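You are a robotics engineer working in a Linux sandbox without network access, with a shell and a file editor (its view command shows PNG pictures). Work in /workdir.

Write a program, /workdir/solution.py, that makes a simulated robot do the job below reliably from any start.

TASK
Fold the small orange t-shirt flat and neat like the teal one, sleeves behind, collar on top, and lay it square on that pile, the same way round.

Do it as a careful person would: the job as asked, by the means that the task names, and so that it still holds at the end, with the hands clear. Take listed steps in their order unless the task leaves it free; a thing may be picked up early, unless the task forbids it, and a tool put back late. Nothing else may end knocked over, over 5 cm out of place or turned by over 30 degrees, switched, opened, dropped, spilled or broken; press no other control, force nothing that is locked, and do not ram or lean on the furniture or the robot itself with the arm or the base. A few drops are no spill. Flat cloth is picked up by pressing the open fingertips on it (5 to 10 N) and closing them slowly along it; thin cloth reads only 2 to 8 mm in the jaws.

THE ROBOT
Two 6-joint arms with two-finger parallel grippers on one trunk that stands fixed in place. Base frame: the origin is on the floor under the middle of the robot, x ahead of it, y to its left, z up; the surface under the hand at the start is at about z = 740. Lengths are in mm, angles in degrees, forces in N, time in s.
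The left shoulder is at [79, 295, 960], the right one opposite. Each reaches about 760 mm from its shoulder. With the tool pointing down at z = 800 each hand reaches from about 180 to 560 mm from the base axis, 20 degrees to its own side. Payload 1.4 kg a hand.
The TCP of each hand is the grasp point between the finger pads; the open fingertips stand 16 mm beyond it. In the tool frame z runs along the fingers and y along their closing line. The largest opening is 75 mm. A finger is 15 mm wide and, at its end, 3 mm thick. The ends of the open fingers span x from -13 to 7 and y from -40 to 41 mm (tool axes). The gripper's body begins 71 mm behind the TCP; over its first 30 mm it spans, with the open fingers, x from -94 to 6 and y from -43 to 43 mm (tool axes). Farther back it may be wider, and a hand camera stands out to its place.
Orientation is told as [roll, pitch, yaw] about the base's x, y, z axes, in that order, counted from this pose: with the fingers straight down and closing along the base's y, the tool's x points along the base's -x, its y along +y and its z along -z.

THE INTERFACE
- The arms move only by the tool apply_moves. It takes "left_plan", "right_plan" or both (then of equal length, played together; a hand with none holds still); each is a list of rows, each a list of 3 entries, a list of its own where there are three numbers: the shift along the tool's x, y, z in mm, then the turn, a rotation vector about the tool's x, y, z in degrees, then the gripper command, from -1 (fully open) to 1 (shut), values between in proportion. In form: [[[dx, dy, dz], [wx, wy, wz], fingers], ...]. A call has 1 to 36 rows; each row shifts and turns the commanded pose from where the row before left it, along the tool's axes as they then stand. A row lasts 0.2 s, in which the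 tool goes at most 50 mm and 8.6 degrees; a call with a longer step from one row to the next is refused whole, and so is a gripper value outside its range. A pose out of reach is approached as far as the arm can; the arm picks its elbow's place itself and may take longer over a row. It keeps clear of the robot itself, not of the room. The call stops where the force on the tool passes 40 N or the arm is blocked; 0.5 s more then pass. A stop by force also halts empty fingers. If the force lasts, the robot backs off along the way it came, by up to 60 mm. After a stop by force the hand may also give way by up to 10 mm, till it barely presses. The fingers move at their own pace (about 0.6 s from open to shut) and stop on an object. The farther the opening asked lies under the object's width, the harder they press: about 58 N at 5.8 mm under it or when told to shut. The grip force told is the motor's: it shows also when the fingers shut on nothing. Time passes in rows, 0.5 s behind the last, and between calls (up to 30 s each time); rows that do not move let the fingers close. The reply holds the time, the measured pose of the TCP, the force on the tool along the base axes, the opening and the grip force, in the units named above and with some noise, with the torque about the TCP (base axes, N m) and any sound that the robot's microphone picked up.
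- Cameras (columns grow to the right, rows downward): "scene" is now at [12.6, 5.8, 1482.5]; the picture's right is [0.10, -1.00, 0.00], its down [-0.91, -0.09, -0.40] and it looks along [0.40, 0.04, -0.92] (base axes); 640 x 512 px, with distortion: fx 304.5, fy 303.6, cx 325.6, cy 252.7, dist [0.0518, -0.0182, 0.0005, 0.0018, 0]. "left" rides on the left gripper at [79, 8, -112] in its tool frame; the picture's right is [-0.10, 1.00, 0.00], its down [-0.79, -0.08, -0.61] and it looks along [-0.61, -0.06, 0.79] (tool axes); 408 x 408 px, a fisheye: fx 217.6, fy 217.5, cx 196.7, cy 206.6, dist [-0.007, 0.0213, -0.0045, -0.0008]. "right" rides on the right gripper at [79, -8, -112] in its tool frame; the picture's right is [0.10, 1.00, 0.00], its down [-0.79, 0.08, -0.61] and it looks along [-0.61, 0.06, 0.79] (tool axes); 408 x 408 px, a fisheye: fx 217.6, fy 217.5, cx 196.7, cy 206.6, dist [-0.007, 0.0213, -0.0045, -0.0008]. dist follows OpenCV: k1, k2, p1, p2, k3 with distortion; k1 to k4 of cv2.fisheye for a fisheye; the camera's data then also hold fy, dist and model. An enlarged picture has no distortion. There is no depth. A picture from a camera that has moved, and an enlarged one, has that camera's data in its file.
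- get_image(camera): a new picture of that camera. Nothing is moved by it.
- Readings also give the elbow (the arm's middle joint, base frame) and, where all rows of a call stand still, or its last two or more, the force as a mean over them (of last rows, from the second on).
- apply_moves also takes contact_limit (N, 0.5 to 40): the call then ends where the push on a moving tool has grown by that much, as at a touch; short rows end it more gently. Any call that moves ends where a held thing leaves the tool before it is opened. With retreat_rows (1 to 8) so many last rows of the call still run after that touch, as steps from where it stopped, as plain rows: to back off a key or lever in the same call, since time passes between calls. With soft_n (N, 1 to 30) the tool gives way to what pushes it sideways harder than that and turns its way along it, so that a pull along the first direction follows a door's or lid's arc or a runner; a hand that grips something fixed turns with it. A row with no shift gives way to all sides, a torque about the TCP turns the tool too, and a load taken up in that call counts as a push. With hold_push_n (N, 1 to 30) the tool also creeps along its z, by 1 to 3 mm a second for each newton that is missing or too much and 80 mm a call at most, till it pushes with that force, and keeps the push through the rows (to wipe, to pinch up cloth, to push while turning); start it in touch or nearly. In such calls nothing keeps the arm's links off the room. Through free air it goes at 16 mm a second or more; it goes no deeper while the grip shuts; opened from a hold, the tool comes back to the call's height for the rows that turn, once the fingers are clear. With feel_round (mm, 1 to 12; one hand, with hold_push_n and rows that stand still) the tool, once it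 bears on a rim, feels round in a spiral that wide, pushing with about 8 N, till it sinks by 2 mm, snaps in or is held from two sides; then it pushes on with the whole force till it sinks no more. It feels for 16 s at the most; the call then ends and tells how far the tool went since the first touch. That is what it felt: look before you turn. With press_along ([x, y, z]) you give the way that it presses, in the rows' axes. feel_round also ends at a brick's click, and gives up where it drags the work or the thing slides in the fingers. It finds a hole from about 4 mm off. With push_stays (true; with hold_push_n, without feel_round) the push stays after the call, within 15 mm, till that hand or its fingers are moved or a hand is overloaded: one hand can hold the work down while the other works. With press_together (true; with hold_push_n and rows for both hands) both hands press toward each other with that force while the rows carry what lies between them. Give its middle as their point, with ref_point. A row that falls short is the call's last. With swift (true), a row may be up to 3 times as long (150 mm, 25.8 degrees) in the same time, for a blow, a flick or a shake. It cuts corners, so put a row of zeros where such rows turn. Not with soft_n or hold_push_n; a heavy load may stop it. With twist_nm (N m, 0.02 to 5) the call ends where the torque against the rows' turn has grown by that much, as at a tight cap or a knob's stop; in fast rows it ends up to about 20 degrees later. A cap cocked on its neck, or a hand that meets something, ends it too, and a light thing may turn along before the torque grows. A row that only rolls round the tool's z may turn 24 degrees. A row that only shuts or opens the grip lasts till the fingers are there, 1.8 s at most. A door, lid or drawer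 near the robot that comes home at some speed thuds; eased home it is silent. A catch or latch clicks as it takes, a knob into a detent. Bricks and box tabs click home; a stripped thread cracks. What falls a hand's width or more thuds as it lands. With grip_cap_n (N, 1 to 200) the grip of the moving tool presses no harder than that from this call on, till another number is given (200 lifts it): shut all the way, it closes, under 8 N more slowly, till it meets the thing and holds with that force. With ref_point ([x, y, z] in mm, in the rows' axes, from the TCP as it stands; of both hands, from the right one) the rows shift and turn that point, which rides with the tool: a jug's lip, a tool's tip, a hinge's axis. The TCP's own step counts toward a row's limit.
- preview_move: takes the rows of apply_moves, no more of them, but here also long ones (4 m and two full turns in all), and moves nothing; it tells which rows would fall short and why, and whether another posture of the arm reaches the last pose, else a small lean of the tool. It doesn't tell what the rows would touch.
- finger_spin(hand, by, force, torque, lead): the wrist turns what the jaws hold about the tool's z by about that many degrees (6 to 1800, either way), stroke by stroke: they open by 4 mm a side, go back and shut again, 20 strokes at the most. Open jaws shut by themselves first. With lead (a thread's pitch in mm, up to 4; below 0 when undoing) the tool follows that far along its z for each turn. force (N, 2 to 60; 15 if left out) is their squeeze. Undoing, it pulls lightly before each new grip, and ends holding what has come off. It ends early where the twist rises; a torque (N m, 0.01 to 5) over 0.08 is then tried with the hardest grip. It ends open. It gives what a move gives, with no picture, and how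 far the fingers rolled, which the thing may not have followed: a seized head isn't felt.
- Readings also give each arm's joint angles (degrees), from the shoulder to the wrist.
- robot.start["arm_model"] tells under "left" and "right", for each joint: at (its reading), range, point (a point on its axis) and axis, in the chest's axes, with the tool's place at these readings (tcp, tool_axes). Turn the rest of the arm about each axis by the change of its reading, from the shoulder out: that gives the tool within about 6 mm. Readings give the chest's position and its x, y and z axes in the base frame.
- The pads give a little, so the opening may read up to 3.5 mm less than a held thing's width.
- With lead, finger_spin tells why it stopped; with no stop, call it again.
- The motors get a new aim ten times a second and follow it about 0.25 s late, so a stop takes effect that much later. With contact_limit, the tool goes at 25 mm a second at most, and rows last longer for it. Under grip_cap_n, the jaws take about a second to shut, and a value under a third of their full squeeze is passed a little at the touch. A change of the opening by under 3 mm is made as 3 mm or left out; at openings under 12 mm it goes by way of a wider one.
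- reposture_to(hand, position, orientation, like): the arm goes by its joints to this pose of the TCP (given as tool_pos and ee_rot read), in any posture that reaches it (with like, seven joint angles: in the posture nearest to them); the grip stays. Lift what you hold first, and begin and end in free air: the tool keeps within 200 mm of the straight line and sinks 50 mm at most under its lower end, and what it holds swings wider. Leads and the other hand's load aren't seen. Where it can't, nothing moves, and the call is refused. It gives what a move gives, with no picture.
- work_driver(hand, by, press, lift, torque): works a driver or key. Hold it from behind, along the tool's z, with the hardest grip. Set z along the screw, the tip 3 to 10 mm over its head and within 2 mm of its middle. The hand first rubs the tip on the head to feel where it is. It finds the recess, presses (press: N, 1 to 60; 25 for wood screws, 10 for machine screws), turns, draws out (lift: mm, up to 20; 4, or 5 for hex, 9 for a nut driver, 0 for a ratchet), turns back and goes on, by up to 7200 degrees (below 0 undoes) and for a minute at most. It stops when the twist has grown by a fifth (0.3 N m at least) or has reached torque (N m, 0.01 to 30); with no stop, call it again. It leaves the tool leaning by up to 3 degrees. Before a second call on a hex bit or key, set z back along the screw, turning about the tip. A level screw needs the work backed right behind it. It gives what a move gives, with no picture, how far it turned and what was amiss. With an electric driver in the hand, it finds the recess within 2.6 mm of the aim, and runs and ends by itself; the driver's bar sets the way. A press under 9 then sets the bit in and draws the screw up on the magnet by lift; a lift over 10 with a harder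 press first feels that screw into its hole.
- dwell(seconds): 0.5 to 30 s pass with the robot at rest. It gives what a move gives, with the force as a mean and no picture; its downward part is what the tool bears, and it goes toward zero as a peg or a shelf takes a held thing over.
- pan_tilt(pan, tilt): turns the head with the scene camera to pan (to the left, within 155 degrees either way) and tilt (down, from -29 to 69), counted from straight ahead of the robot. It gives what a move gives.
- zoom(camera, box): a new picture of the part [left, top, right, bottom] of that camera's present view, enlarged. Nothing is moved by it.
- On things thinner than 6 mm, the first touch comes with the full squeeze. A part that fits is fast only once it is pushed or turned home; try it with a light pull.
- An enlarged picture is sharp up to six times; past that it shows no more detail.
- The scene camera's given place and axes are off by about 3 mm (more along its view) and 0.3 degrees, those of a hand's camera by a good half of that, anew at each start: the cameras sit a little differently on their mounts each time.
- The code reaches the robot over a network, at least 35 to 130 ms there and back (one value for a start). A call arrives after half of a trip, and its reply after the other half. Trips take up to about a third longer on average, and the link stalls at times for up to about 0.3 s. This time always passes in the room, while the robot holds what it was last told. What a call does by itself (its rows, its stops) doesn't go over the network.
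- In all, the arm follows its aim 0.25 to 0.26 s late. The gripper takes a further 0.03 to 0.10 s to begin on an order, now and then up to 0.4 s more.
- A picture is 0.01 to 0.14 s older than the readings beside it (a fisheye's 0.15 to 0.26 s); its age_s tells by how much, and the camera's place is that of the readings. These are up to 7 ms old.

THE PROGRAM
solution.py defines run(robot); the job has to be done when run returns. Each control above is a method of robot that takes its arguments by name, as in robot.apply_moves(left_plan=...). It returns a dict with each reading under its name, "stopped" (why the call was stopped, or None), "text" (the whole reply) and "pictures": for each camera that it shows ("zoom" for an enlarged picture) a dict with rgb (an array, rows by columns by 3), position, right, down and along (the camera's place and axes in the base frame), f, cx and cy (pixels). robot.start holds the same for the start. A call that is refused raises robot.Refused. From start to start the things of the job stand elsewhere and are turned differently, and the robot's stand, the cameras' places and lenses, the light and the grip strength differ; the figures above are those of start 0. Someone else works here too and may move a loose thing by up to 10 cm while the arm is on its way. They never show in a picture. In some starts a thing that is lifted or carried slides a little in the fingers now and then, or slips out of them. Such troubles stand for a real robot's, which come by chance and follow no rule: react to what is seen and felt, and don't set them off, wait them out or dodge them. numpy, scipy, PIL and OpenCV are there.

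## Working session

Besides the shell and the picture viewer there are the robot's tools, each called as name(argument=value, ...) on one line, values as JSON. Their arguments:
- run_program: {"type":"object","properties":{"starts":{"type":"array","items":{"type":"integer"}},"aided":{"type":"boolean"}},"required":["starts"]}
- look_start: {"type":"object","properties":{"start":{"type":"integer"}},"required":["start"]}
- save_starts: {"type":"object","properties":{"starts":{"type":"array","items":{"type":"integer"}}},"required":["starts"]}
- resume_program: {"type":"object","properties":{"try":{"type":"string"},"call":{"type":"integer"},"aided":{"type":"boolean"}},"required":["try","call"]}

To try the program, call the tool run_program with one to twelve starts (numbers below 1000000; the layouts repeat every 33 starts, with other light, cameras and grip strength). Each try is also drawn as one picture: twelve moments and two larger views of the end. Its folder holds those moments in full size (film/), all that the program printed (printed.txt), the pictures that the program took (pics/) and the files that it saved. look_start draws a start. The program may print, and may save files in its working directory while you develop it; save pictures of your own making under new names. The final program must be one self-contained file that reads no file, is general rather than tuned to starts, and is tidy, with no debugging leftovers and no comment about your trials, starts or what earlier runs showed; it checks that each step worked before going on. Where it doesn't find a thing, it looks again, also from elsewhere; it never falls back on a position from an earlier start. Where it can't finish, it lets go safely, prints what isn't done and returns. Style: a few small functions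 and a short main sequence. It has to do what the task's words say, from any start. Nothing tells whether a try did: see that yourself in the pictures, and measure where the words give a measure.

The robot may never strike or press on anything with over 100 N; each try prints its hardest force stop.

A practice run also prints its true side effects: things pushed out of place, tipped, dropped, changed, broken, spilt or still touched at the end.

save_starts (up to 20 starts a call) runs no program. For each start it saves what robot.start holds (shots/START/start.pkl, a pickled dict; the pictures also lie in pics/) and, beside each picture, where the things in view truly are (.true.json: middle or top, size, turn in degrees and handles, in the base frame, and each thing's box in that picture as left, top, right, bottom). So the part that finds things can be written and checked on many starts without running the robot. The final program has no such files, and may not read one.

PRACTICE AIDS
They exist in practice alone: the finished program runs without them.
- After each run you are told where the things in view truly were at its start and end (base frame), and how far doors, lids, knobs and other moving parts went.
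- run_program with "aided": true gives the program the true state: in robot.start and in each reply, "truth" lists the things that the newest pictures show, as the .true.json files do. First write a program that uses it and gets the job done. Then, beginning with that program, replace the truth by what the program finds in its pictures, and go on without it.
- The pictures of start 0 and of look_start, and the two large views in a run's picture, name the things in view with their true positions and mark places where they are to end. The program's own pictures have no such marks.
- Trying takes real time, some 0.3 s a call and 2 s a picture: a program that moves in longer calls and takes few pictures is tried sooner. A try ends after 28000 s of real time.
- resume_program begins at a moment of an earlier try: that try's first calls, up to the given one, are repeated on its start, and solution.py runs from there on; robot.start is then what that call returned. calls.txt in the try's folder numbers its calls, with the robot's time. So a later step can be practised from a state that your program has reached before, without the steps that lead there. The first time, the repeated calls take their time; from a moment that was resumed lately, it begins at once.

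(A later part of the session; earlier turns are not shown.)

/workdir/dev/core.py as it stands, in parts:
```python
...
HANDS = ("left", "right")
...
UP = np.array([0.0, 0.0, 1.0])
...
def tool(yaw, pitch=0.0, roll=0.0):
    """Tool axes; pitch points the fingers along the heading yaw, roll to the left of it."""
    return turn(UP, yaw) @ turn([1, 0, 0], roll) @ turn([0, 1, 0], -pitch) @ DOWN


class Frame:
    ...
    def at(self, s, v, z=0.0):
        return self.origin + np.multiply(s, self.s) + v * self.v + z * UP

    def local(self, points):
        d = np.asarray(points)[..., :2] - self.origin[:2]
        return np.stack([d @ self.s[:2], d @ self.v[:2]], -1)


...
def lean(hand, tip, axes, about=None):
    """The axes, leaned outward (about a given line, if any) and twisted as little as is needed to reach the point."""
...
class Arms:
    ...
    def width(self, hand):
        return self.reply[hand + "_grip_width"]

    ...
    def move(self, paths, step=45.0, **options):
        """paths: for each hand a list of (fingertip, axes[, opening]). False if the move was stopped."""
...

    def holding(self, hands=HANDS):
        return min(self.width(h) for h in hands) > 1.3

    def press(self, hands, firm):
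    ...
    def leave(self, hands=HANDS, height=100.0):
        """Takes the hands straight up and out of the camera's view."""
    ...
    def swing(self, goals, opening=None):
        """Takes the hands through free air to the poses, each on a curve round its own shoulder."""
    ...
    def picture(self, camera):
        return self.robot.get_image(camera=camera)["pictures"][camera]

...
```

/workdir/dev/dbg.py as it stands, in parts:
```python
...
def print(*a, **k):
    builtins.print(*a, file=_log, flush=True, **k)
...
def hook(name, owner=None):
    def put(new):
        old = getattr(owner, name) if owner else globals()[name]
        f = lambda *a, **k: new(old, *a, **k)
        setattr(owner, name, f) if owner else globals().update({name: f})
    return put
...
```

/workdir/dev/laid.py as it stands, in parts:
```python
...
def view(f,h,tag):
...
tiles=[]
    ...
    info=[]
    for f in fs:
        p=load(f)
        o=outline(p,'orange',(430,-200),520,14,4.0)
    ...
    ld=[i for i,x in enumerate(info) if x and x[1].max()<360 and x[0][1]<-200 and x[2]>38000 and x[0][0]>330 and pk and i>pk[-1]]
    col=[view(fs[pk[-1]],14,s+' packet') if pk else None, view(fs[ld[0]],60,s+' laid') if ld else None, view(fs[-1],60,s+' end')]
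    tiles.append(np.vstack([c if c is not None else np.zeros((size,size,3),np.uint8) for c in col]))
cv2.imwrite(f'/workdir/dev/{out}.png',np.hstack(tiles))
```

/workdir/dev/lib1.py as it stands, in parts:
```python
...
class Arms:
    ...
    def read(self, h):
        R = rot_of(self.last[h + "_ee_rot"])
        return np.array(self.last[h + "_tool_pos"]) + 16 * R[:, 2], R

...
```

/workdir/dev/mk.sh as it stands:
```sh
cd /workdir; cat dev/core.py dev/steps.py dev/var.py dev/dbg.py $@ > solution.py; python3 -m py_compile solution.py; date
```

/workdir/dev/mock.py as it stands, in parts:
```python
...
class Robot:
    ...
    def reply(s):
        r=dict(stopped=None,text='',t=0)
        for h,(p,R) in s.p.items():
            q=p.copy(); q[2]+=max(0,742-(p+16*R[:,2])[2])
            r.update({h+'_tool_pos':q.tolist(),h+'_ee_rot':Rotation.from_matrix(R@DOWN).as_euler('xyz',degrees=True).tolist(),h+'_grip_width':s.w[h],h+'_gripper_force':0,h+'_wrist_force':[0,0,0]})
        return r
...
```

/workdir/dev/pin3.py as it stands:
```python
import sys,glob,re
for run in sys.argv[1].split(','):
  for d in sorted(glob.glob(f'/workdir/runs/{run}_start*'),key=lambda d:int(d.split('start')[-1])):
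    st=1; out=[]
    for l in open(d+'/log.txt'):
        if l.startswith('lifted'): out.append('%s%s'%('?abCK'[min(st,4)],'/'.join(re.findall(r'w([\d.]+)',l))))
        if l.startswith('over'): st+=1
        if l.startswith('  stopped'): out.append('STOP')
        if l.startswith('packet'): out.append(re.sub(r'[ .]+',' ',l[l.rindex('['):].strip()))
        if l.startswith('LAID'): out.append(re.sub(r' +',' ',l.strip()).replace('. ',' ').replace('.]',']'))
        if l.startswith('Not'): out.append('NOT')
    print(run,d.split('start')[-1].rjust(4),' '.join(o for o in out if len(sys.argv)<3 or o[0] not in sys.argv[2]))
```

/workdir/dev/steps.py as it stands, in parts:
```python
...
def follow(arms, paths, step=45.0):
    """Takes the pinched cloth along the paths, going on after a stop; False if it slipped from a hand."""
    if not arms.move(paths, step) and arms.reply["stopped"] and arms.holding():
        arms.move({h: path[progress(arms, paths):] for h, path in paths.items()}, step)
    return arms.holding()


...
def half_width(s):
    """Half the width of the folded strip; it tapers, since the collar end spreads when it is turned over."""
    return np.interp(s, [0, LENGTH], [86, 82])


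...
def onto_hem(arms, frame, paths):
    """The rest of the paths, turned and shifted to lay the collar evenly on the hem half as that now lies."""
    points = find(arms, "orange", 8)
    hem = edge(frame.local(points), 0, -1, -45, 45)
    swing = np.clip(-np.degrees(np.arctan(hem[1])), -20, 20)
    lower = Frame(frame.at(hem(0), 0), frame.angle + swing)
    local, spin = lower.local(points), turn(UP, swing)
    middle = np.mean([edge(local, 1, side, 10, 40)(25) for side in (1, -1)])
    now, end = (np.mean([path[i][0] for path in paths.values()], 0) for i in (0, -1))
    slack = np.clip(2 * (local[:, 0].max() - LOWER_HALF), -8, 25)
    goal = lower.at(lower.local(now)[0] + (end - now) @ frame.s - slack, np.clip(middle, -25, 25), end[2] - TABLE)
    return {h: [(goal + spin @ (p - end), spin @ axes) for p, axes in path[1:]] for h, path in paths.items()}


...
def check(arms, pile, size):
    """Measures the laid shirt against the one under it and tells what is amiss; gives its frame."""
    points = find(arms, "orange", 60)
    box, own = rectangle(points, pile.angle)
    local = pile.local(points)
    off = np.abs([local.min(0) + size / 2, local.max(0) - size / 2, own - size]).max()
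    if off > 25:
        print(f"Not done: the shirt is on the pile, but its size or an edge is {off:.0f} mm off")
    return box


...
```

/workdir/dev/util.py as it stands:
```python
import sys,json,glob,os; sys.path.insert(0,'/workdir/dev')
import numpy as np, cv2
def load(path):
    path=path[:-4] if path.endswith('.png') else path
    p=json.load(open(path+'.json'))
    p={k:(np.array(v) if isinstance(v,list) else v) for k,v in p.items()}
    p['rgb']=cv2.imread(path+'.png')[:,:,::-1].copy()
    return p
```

run_program(starts=[212,213,214,215,216,217,218,219,220,221,222,223])

```text
start 212: the program ran to its end; ended at 243 s after 181 calls; force stops 0; side effects: none; picture: runs/064_start212/film.png
truly, at the start (base frame, mm): small orange t-shirt middle [447.0, -19.0, 742.0], its own corners (two of the hem, then the upper outer ends) [[712.0, 86.0, 742.0], [631.0, -237.0, 742.0], [274.0, -235.0, 743.0], [398.0, 254.0, 743.0]], the middle of its top edge [250.0, 31.0, 742.0], 100% lying open; folded teal t-shirt middle [444.0, -491.0, 771.0], turned 67.0 degrees; folded yellow t-shirt middle [439.0, -484.0, 750.0], turned 65.0 degrees
truly, at the end (base frame, mm): small orange t-shirt middle [463.0, -495.0, 795.0], its own corners (two of the hem, then the upper outer ends) [[366.0, -503.0, 796.0], [362.0, -459.0, 795.0], [420.0, -546.0, 811.0], [506.0, -543.0, 791.0]], the middle of its top edge [359.0, -459.0, 798.0], 26% lying open; folded teal t-shirt middle [460.0, -486.0, 771.0], turned 78.0 degrees; folded yellow t-shirt middle [449.0, -472.0, 750.0], turned 77.0 degrees

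start 213: the program ran to its end; ended at 247 s after 179 calls; force stops 0; side effects: none; picture: runs/064_start213/film.png
truly, at the start (base frame, mm): small orange t-shirt middle [520.0, 131.0, 742.0], its own corners (two of the hem, then the upper outer ends) [[713.0, 340.0, 742.0], [781.0, 14.0, 742.0], [459.0, -140.0, 743.0], [357.0, 354.0, 743.0]], the middle of its top edge [321.0, 89.0, 742.0], 100% lying open; folded teal t-shirt middle [552.0, -340.0, 771.0], turned 101.0 degrees; folded yellow t-shirt middle [538.0, -341.0, 750.0], turned 99.0 degrees
truly, at the end (base frame, mm): small orange t-shirt middle [548.0, -344.0, 794.0], its own corners (two of the hem, then the upper outer ends) [[464.0, -396.0, 797.0], [444.0, -355.0, 797.0], [513.0, -367.0, 799.0], [588.0, -359.0, 794.0]], the middle of its top edge [440.0, -350.0, 800.0], 27% lying open

start 214: the program ran to its end; ended at 226 s after 172 calls; force stops 0; side effects: none; picture: runs/064_start214/film.png
truly, at the start (base frame, mm): small orange t-shirt middle [443.0, 90.0, 742.0], its own corners (two of the hem, then the upper outer ends) [[679.0, 249.0, 742.0], [669.0, -83.0, 742.0], [321.0, -159.0, 743.0], [336.0, 346.0, 743.0]], the middle of its top edge [240.0, 96.0, 742.0], 100% lying open; folded teal t-shirt middle [436.0, -288.0, 771.0], turned 101.0 degrees; folded yellow t-shirt middle [422.0, -289.0, 750.0], turned 98.0 degrees
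truly, at the end (base frame, mm): small orange t-shirt middle [438.0, -283.0, 795.0], its own corners (two of the hem, then the upper outer ends) [[338.0, -310.0, 796.0], [337.0, -274.0, 797.0], [407.0, -335.0, 800.0], [465.0, -245.0, 796.0]], the middle of its top edge [331.0, -289.0, 797.0], 26% lying open

start 215: the program ran to its end; ended at 255 s after 191 calls; force stops 0; side effects: none; picture: runs/064_start215/film.png
truly, at the start (base frame, mm): small orange t-shirt middle [404.0, -49.0, 742.0], its own corners (two of the hem, then the upper outer ends) [[613.0, 145.0, 742.0], [654.0, -186.0, 742.0], [321.0, -313.0, 743.0], [259.0, 187.0, 743.0]], the middle of its top edge [203.0, -74.0, 742.0], 100% lying open; folded teal t-shirt middle [371.0, -511.0, 771.0], turned 79.0 degrees; folded yellow t-shirt middle [363.0, -497.0, 750.0], turned 76.0 degrees
truly, at the end (base frame, mm): small orange t-shirt middle [385.0, -509.0, 795.0], its own corners (two of the hem, then the upper outer ends) [[290.0, -542.0, 802.0], [276.0, -500.0, 794.0], [361.0, -560.0, 801.0], [429.0, -527.0, 789.0]], the middle of its top edge [280.0, -513.0, 796.0], 26% lying open; folded teal t-shirt middle [380.0, -501.0, 771.0], turned 88.0 degrees; folded yellow t-shirt middle [367.0, -495.0, 750.0], turned 87.0 degrees

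start 216: the program ran to its end; ended at 234 s after 178 calls; force stops 0; side effects: none; picture: runs/064_start216/film.png
truly, at the start (base frame, mm): small orange t-shirt middle [445.0, 132.0, 742.0], its own corners (two of the hem, then the upper outer ends) [[654.0, 326.0, 742.0], [695.0, -4.0, 742.0], [362.0, -132.0, 743.0], [300.0, 368.0, 743.0]], the middle of its top edge [244.0, 107.0, 742.0], 100% lying open; folded teal t-shirt middle [355.0, -295.0, 771.0], turned 78.0 degrees; folded yellow t-shirt middle [347.0, -281.0, 750.0], turned 76.0 degrees
truly, at the end (base frame, mm): small orange t-shirt middle [363.0, -297.0, 796.0], its own corners (two of the hem, then the upper outer ends) [[265.0, -311.0, 795.0], [262.0, -276.0, 795.0], [343.0, -296.0, 804.0], [400.0, -343.0, 791.0]], the middle of its top edge [255.0, -279.0, 794.0], 26% lying open; folded teal t-shirt middle [361.0, -291.0, 771.0], turned 81.0 degrees

start 217: the program ran to its end; ended at 259 s after 191 calls; force stops 0; side effects: none; picture: runs/064_start217/film.png
truly, at the start (base frame, mm): small orange t-shirt middle [440.0, 53.0, 742.0], its own corners (two of the hem, then the upper outer ends) [[666.0, 226.0, 742.0], [677.0, -107.0, 742.0], [333.0, -203.0, 743.0], [317.0, 301.0, 743.0]], the middle of its top edge [237.0, 46.0, 742.0], 100% lying open; folded teal t-shirt middle [355.0, -374.0, 771.0], turned 115.0 degrees; folded yellow t-shirt middle [343.0, -369.0, 750.0], turned 113.0 degrees
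truly, at the end (base frame, mm): small orange t-shirt middle [372.0, -351.0, 795.0], its own corners (two of the hem, then the upper outer ends) [[297.0, -408.0, 797.0], [270.0, -345.0, 790.0], [375.0, -402.0, 805.0], [420.0, -367.0, 791.0]], the middle of its top edge [271.0, -394.0, 783.0], 27% lying open; folded teal t-shirt middle [366.0, -357.0, 771.0], turned 114.0 degrees; folded yellow t-shirt middle [356.0, -351.0, 750.0], turned 113.0 degrees

start 218: the program ran to its end; ended at 238 s after 180 calls; force stops 0; side effects: none; picture: runs/064_start218/film.png
truly, at the start (base frame, mm): small orange t-shirt middle [489.0, 126.0, 742.0], its own corners (two of the hem, then the upper outer ends) [[758.0, 222.0, 742.0], [666.0, -98.0, 742.0], [309.0, -85.0, 743.0], [448.0, 400.0, 743.0]], the middle of its top edge [294.0, 181.0, 742.0], 100% lying open; folded teal t-shirt middle [469.0, -318.0, 771.0], turned 91.0 degrees; folded yellow t-shirt middle [459.0, -310.0, 750.0], turned 88.0 degrees
truly, at the end (base frame, mm): small orange t-shirt middle [476.0, -293.0, 796.0], its own corners (two of the hem, then the upper outer ends) [[372.0, -338.0, 797.0], [363.0, -281.0, 799.0], [498.0, -274.0, 793.0], [487.0, -313.0, 796.0]], the middle of its top edge [369.0, -300.0, 794.0], 27% lying open

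start 219: the program ran to its end; ended at 252 s after 191 calls; force stops 0; side effects: none; picture: runs/064_start219/film.png
truly, at the start (base frame, mm): small orange t-shirt middle [403.0, 85.0, 742.0], its own corners (two of the hem, then the upper outer ends) [[595.0, 296.0, 742.0], [664.0, -30.0, 742.0], [344.0, -186.0, 743.0], [238.0, 307.0, 743.0]], the middle of its top edge [205.0, 42.0, 742.0], 100% lying open; folded teal t-shirt middle [444.0, -333.0, 771.0], turned 122.0 degrees; folded yellow t-shirt middle [432.0, -328.0, 750.0], turned 119.0 degrees
truly, at the end (base frame, mm): small orange t-shirt middle [448.0, -337.0, 795.0], its own corners (two of the hem, then the upper outer ends) [[367.0, -403.0, 797.0], [357.0, -385.0, 798.0], [443.0, -397.0, 799.0], [474.0, -314.0, 786.0]], the middle of its top edge [349.0, -382.0, 800.0], 26% lying open

start 220: the program ran to its end; ended at 284 s after 224 calls; force stops 0; side effects: none; picture: runs/064_start220/film.png
truly, at the start (base frame, mm): small orange t-shirt middle [416.0, 75.0, 742.0], its own corners (two of the hem, then the upper outer ends) [[620.0, 274.0, 742.0], [670.0, -55.0, 742.0], [341.0, -192.0, 743.0], [264.0, 307.0, 743.0]], the middle of its top edge [216.0, 44.0, 742.0], 100% lying open; folded teal t-shirt middle [359.0, -361.0, 771.0], turned 72.0 degrees; folded yellow t-shirt middle [353.0, -352.0, 750.0], turned 70.0 degrees
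truly, at the end (base frame, mm): small orange t-shirt middle [374.0, -372.0, 795.0], its own corners (two of the hem, then the upper outer ends) [[272.0, -399.0, 791.0], [271.0, -332.0, 792.0], [389.0, -330.0, 794.0], [368.0, -408.0, 796.0]], the middle of its top edge [267.0, -340.0, 792.0], 28% lying open; folded teal t-shirt middle [373.0, -365.0, 771.0], turned 78.0 degrees; folded yellow t-shirt middle [362.0, -353.0, 750.0], turned 78.0 degrees

start 221: the program ran to its end; ended at 256 s after 179 calls; force stops 0; side effects: none; picture: runs/064_start221/film.png
truly, at the start (base frame, mm): small orange t-shirt middle [426.0, 54.0, 742.0], its own corners (two of the hem, then the upper outer ends) [[662.0, 215.0, 742.0], [653.0, -118.0, 742.0], [305.0, -195.0, 743.0], [317.0, 309.0, 743.0]], the middle of its top edge [223.0, 59.0, 742.0], 100% lying open; folded teal t-shirt middle [359.0, -329.0, 771.0], turned 92.0 degrees; folded yellow t-shirt middle [348.0, -322.0, 750.0], turned 89.0 degrees
truly, at the end (base frame, mm): small orange t-shirt middle [370.0, -341.0, 795.0], its own corners (two of the hem, then the upper outer ends) [[267.0, -360.0, 797.0], [271.0, -320.0, 798.0], [336.0, -375.0, 799.0], [409.0, -376.0, 790.0]], the middle of its top edge [261.0, -349.0, 797.0], 26% lying open; folded teal t-shirt middle [369.0, -335.0, 771.0], turned 91.0 degrees; folded yellow t-shirt middle [351.0, -330.0, 750.0], turned 90.0 degrees

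start 222: the program ran to its end; ended at 239 s after 181 calls; force stops 0; side effects: none; picture: runs/064_start222/film.png
truly, at the start (base frame, mm): small orange t-shirt middle [487.0, -34.0, 742.0], its own corners (two of the hem, then the upper outer ends) [[698.0, 158.0, 742.0], [736.0, -173.0, 742.0], [401.0, -298.0, 743.0], [344.0, 204.0, 743.0]], the middle of its top edge [285.0, -57.0, 742.0], 100% lying open; folded teal t-shirt middle [428.0, -560.0, 771.0], turned 85.0 degrees; folded yellow t-shirt middle [418.0, -547.0, 750.0], turned 83.0 degrees
truly, at the end (base frame, mm): small orange t-shirt middle [451.0, -562.0, 795.0], its own corners (two of the hem, then the upper outer ends) [[346.0, -587.0, 796.0], [349.0, -546.0, 795.0], [435.0, -617.0, 797.0], [504.0, -584.0, 791.0]], the middle of its top edge [343.0, -560.0, 792.0], 24% lying open; folded teal t-shirt middle [443.0, -554.0, 771.0], turned 92.0 degrees; folded yellow t-shirt middle [428.0, -554.0, 750.0], turned 92.0 degrees

start 223: the program ran to its end; ended at 239 s after 185 calls; force stops 0; side effects: none; picture: runs/064_start223/film.png
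truly, at the start (base frame, mm): small orange t-shirt middle [511.0, -51.0, 742.0], its own corners (two of the hem, then the upper outer ends) [[764.0, 81.0, 742.0], [717.0, -249.0, 742.0], [362.0, -285.0, 743.0], [433.0, 215.0, 743.0]], the middle of its top edge [310.0, -23.0, 742.0], 100% lying open
truly, at the end (base frame, mm): small orange t-shirt middle [552.0, -452.0, 795.0], its own corners (two of the hem, then the upper outer ends) [[463.0, -494.0, 792.0], [451.0, -464.0, 792.0], [543.0, -477.0, 805.0], [574.0, -443.0, 786.0]], the middle of its top edge [449.0, -488.0, 790.0], 26% lying open
```

```bash
cd /workdir/dev; cp steps.py steps_064.py; cp core.py core_064.py; cp dbg.py dbg_064.py; python3 pin3.py 064; for s in $(seq 212 223); do echo -n "$s $(grep -h trim ../runs/064_start$s/log.txt | tr -s ' '); "; done; echo; grep -H -E "stopped|Not|margin" ../runs/064_start*/log.txt | cut -c9-200; python3 pk2.py a 064 212,213,214,215,216,217,218,219,220,221,222,223
```

```text
064  212 a3.1/3.6 b2.5/3.8 C1.5/2.8 [232 176 ] K2.0/5.7 LAID [-1 2] 2.0 [225 187] [-113 -94] [113 93]
064  213 a2.0/3.6 b2.2/3.6 C3.2/2.2 [226 193 ] K4.0/4.8 LAID [-2 4] -2.2 [226 207] [-115 -99] [108 108]
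064  214 a3.2/3.6 b3.2/2.2 C3.2/2.9 [219 173 ] K3.2/5.0 LAID [-4 10] -3.3 [216 193] [-115 -83] [104 111]
064  215 a2.0/3.5 b2.9/3.5 C2.9/2.9 [227 174 ] K2.0/6.1 LAID [-3 -1] 6.0 [217 185] [-118 -99] [113 90]
064  216 a1.9/3.6 b3.2/3.7 C2.9/2.9 [230 186 ] K2.2/4.8 LAID [-4 1] 1.8 [222 194] [-116 -97] [109 97]
064  217 a2.2/2.2 b2.0/3.8 C3.0/2.8 [236 182 ] K5.0/4.0 LAID [-6 11] 5.2 [230 190] [-121 -86] [115 105]
064  218 a1.9/3.7 b2.2/3.7 C1.6/3.1 [227 184 ] K5.6/3.4 LAID [-3 14] 1.0 [221 199] [-115 -87] [109 113]
064  219 a2.2/3.6 b2.5/3.6 C2.9/2.5 [220 180 ] K2.9/4.3 LAID [1 0] 0.4 [220 189] [-108 -93] [112 95]
064  220 a2.0/2.6 b2.0/0.0 b3.2/2.3 C3.5/2.6 [231 183 ] K2.0/4.9 LAID [-10 -2] 2.7 [228 203] [-123 -110] [107 95]
064  221 a2.0/3.5 b3.1/3.1 C3.5/2.7 [229 185 ] K2.7/5.1 LAID [ 3 -2] 2.1 [229 194] [-114 -100] [115 93]
064  222 a2.6/2.6 b3.1/3.5 C3.3/2.0 [224 170 ] K4.6/5.3 LAID [-1 1] 1.2 [223 171] [-112 -86] [111 86]
064  223 a2.0/2.9 b2.9/3.7 C3.3/2.9 [228 179 ] K2.2/5.1 LAID [-3 9] 0.6 [224 191] [-115 -85] [109 106]
212 trim [ 2. -3.] turn 6.1; 213 trim [ 7. -3.] turn 9.1; 214 trim [ 7. 13.] turn 0.6; 215 trim [-9. -4.] turn 8.6; 216 trim [-1. 2.] turn 7.8; 217 trim [9. 4.] turn 3.1; 218 ; 219 trim [4. 2.] turn 5.3; 220 trim [-6. -1.] turn 8.5; 221 trim [3. 5.] turn -1.3; 222 trim [-7. 1.] turn 7.2; 223 trim [-0. 0.] turn 6.6; 
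212 hem ang 7.5 B 208 | after: crease 199 ang 1.1 tips -30 neck -20
213 hem ang 9.4 B 207 | after: crease 195 ang 2.0 tips -29 neck -16
214 hem ang 0.6 B 205 | after: crease 198 ang 0.3 tips -21 neck -11
215 hem ang 8.7 B 214 | after: crease 192 ang -0.9 tips -34 neck -21
216 hem ang 7.7 B 210 | after: crease 197 ang -0.5 tips -29 neck -17
217 hem ang 3.5 B 201 | after: crease 191 ang -1.4 tips -43 neck -28
219 hem ang 6.7 B 207 | after: crease 192 ang -1.4 tips -28 neck -18
220 hem ang 7.5 B 213 | after: crease 195 ang 0.1 tips -35 neck -25
221 hem ang -1.8 B 208 | after: crease 198 ang -1.0 tips -30 neck -15
222 hem ang 8.8 B 213 | after: crease 198 ang 4.5 tips -22 neck -15
223 hem ang 8.3 B 209 | after: crease 185 ang 20.1 tips -44 neck -36
```

View /workdir/dev/a.png

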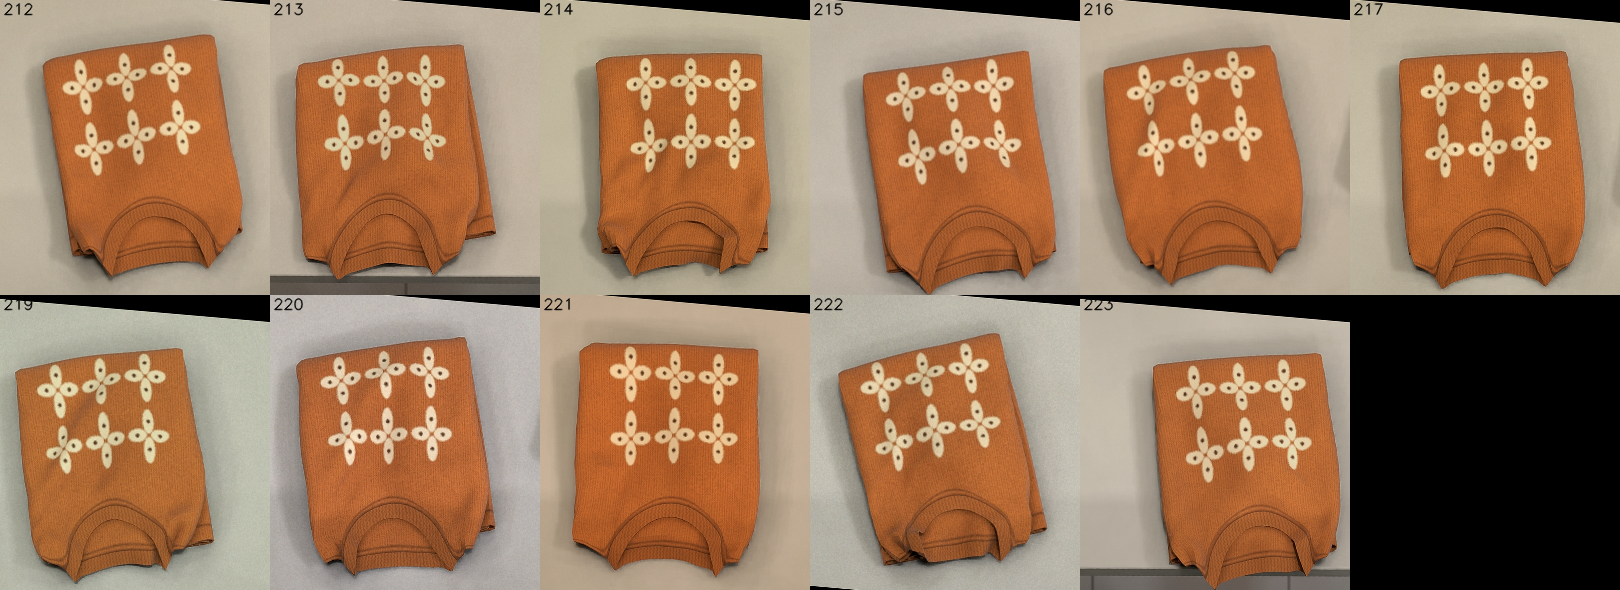

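```bash
cd /workdir/dev && for s in 218 213; do awk '/^over/{n++} n==2||(n==3&&/^over/)' ../runs/064_start$s/log.txt | sed 's/ t=[0-9/]*//; s/  */ /g' | cut -c1-150 | tail -8; echo; done; python3 - <<'EOF'
import subprocess,cv2,numpy as np,re
src=open('laid.py').read()
src=src.replace("col=[view(fs[pk[-1]],14,s+' packet') if pk else None, view(fs[ld[0]],60,s+' laid') if ld else None, view(fs[-1],60,s+' end')]","col=[view(fs[-1],60,s+' end')]")
src=src.replace("for f in fs:\n        p=load(f)","for f in fs[:0]:\n        p=load(f)")
src=src.replace("np.hstack(tiles))","np.vstack([np.hstack((tiles+[tiles[0]*0]*4)[i:i+4]) for i in range(0,len(tiles),4)]))")
open('end.py','w').write(src)
EOF
python3 end.py a 064 212,213,214,215,216,217,218,219,220,221,222,223 400
```

```text
over | l [287 140 763] e[ 1 -2 5] F[0 1 2] w2.2 | r [ 391 -158 754] e[2 1 0] F[1 0 1] w3.7
frame [ 339. -182.] 90.2 gap 2.6 v+ [88. 84.] v- [-86. -84.] ext [ 0. -87.] [445. 88.]
frame [233. 4.] 0.6 gap 2.6 v+ [87. 83.] v- [-86. -83.] ext [ 3. -86.] [447. 86.]
pressed {'left': [-2.0, -2.0, 0.0]} | l [643 75 748] e[ 9 -1 22] F[1 0 4] w32.9 | r [646 -58 756] e[10 4 24] F[-1 -1 3] w32.9
pressed {'right': [-1.0, 2.0, 0.0]} | l [643 75 748] e[ 9 -1 22] F[1 0 4] w32.9 | r [646 -58 756] e[10 4 24] F[-1 -1 3] w32.9
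lifted [-5.1 5. ] | l [632 75 753] e[-3 -1 -9] F[ 3 -2 -1] w1.6 | r [634 -60 758] e[ -2 2 -12] F[-3 -1 0] w3.1
over | l [284 65 769] e[ 1 -2 5] F[-1 0 1] w1.2 | r [288 -54 769] e[3 5 5] F[0 1 1] w3.1

over | l [310 159 762] e[ 5 -1 4] F[0 0 2] w2.2 | r [ 387 -155 757] e[3 0 3] F[2 1 1] w3.6
frame [ 328. -172.] 85.3 gap 3.4 v+ [89. 80.] v- [-86. -83.] ext [ 2. -86.] [445. 88.]
frame [231. 9.] -0.5 gap 3.8 v+ [85. 80.] v- [-86. -80.] ext [ 2. -87.] [446. 85.]
pressed {'left': [0.0, 0.0, 0.0]} | l [646 68 754] e[11 -2 24] F[-3 2 4] w33.0 | r [644 -57 743] e[11 5 24] F[-4 -1 3] w33.0
pressed {'right': [-1.0, 1.0, 0.0]} | l [646 68 754] e[11 -2 24] F[-3 2 4] w33.0 | r [644 -57 743] e[11 5 24] F[-4 -1 3] w33.0
lifted [ 3.5 -4.9] | l [635 69 761] e[-1 -2 -7] F[ 5 -2 -1] w3.2 | r [635 -58 747] e[ 1 4 -10] F[ 1 1 -2] w2.2
trim [ 7. -3.] turn 9.1
over | l [283 65 769] e[ 2 -1 4] F[-1 1 3] w3.0 | r [301 -53 768] e[2 2 4] F[0 0 1] w1.8
```

View /workdir/dev/a.png

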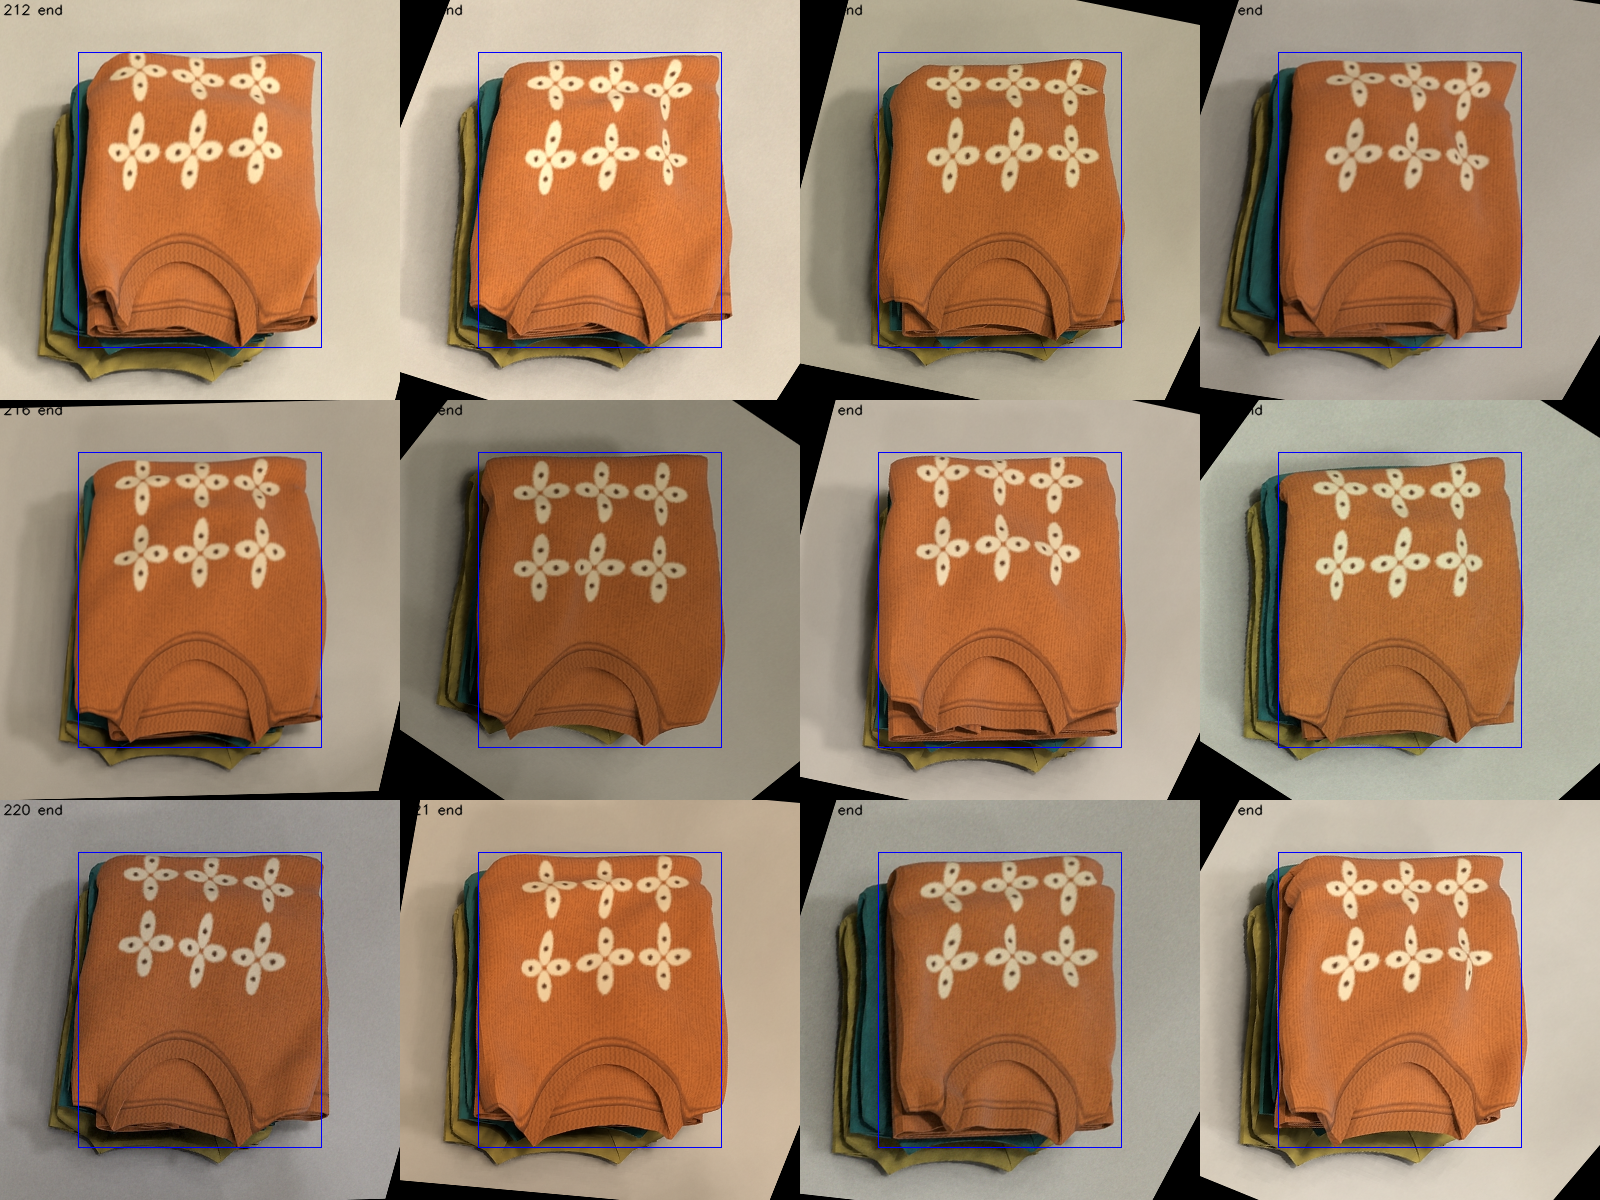

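```bash
cd /workdir/dev && ls ../runs/064_start221/film; python3 -c "
import cv2; print(cv2.imread('../runs/064_start221/film.png').shape)
import glob
for f in sorted(glob.glob('../runs/064_start221/film/*'))[-3:]: print(f,cv2.imread(f).shape)"
```

```text
00_0s.png
01_12s.png
02_36s.png
03_55s.png
04_82s.png
05_103s.png
06_138s.png
07_163s.png
08_200s.png
09_217s.png
10_255s.png
11_256s.png
(1000, 1280, 3)
../runs/064_start221/film/09_217s.png (400, 640, 3)
../runs/064_start221/film/10_255s.png (400, 640, 3)
../runs/064_start221/film/11_256s.png (400, 640, 3)
```

View /workdir/runs/064_start221/film.png

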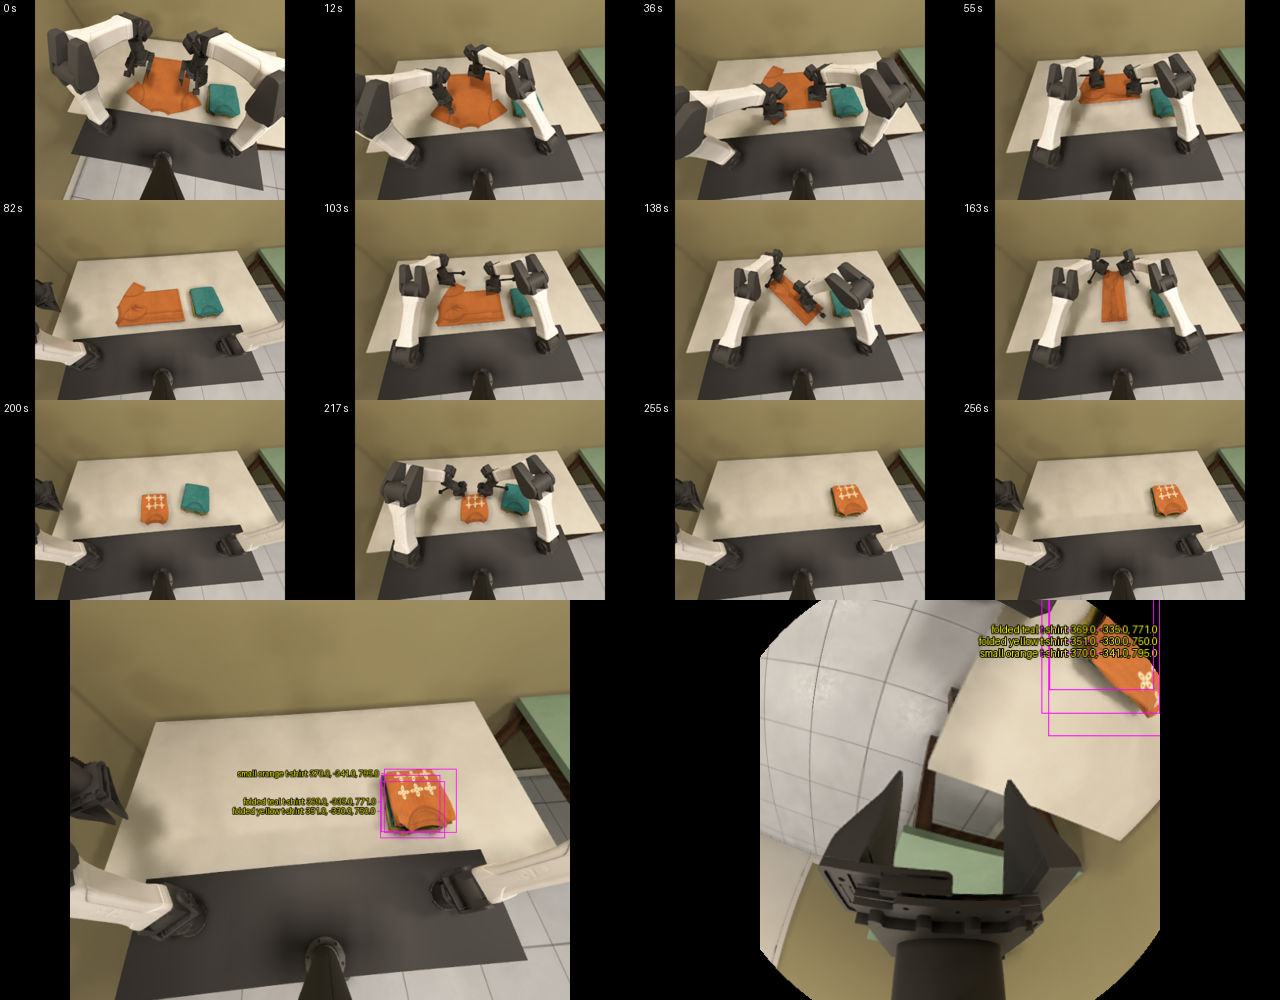

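```bash
cd /workdir/dev && python3 - <<'EOF'
c=open('core.py').read()
c=c.replace('''    def holding(self, hands=HANDS):
        return min(self.width(h) for h in hands) > 1.3
''','''    def holding(self, hands=HANDS, least=1.3):
        return min(self.width(h) for h in hands) > least
''')
open('core.py','w').write(c)
s=open('steps.py').read()
s=s.replace('''and arms.reply["stopped"] and arms.holding():''','''and arms.reply["stopped"] and arms.holding(least=0.6):''')
s=s.replace('''paths.items()}, step)
    return arms.holding()''','''paths.items()}, step)
    return arms.holding(least=0.6)''')
s=s.replace("[86, 82]","[85, 81]").replace("LOWER_HALF), -8, 25)","LOWER_HALF), -12, 25)").replace("np.clip(middle, -25, 25), end","np.clip(middle - 5, -25, 25), end")
open('steps.py','w').write(s)
d=open('dbg.py').read()
d=d.replace('''    return box
@hook("fold")''','''    if SIDES: SIDEVIEW(arms, pile)
    return box
SIDES = 1
def SIDEVIEW(arms, pile):
    for tip, axes in ((pile.at(0, -215, 45), tool(pile.angle + 90 - 25, 48)), (pile.at(0, 215, 45), tool(pile.angle - 90 + 25, 48))):
        h = "right" if pile.local(tip)[1] < 0 else "left"
        arms.seen.clear()
        arms.swing({h: (tip + 120 * UP, axes)}, 75)
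        arms.move({h: [(tip + 10 * UP, lean(h, tip + 10 * UP, axes))]})
        arms.picture(h)
        arms.leave([h], 200)
@hook("fold")''')
open('dbg.py','w').write(d)
EOF
bash mk.sh; cat side.py; python3 mock.py | tail -5
```

```text
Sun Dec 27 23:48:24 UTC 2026
# usage: side.py out run starts : the side views of the laid shirt
from util import *
from core import *
rows=[]
for s in sys.argv[3].split(','):
    d=f'/workdir/runs/{sys.argv[2]}_start{s}/pics/'
    row=[]
    for h in ('right','left'):
        c=[f for f in sorted(glob.glob(d+f'*_{h}.png')) if abs(json.load(open(f[:-3]+'json'))['along'][2])<0.35 and json.load(open(f[:-3]+'json'))['position'][2]>810]
        if not c: row.append(np.zeros((240,600,3),np.uint8)); continue
        p=load(c[-1]); a=p['along']*[1,1,0]; a/=np.linalg.norm(a); a=turn(UP,25 if h=='right' else -25)@a; r=np.cross(a,UP)
        u,w=np.meshgrid(np.linspace(-150,150,600),np.linspace(110,-10,240))
        P=p['position']*[1,1,0]+a*255+u[...,None]*r+(740+w)[...,None]*UP
        uv=project(p,P).astype(np.float32)
        im=cv2.remap(p['rgb'],uv[...,0],uv[...,1],cv2.INTER_CUBIC)[...,::-1].copy()
        cv2.putText(im,s+h,(3,14),0,0.45,(255,0,0),1,cv2.LINE_AA); row.append(im)
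    rows.append(np.hstack(row))
cv2.imwrite(f'/workdir/dev/{sys.argv[1]}.png',np.vstack(rows))
push [ 400. -300.] 8.0 goal [ 413. -403.] 10
beside t=0/0 | r [ 395 -205  750] e[0 0 0] F[0 0 0] w75.0
pushed t=0/0 | r [ 397 -309  750] e[0 0 0] F[0 0 0] w75.0
orange [ 412. -410.] 10.0 [222. 190.]
```

```bash
cd /workdir; ls; ls dev | head -100; wc -l dev/core.py dev/steps.py dev/dbg.py solution.py; cat dev/mk.sh; cat dev/var.py
```

```text
__pycache__
dev
pics
runs
shots
solution.py
start0
a.png
b.png
cmp.py
core.py
core_039.py
core_043.py
core_046.py
core_051.py
core_061.py
core_062.py
core_064.py
cr.py
d2.py
dbg.py
dbg_046.py
dbg_051.py
dbg_061.py
dbg_062.py
dbg_063.py
dbg_064.py
dry.py
e1.py
e2.py
e3.py
e4.py
end.py
exp.py
exp_collar.py
exp_drag.py
exp_fold.py
exp_push.py
exp_t1.py
exp_tow.py
exp_two.py
hp.py
hp2.py
keys.py
laid.py
lib0.py
lib1.py
lib2.py
log.py
log.txt
m1.py
mk.sh
mock.py
mont.py
ov.py
ov0.png
ov1.png
ov2.png
ov2.py
piles.json
piles_all.json
pin.py
pin2.py
pin3.py
pk.py
pk2.py
pnp.pkl
pnp.py
pnp.txt
res.py
sel.py
show.py
side.py
sl.py
solution_043.py
solution_046.py
sq.py
st.py
steps.py
steps_039.py
steps_043.py
steps_046.py
steps_047.py
steps_051.py
steps_061.py
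steps_062.py
steps_063.py
steps_064.py
steps_old.py
steps_tow.py
t.png
t1.py
t10.py
t11.py
t12.py
t13.py
t14.py
t15.py
t16.py
t17.py
t18.py
t2.py
t3.py
t4.py
t5.py
t6.py
t7.py
  393 dev/core.py
  388 dev/steps.py
  104 dev/dbg.py
  886 solution.py
 1771 total
cd /workdir; cat dev/core.py dev/steps.py dev/var.py dev/dbg.py $@ > solution.py; python3 -m py_compile solution.py; date
VAR = {}
```

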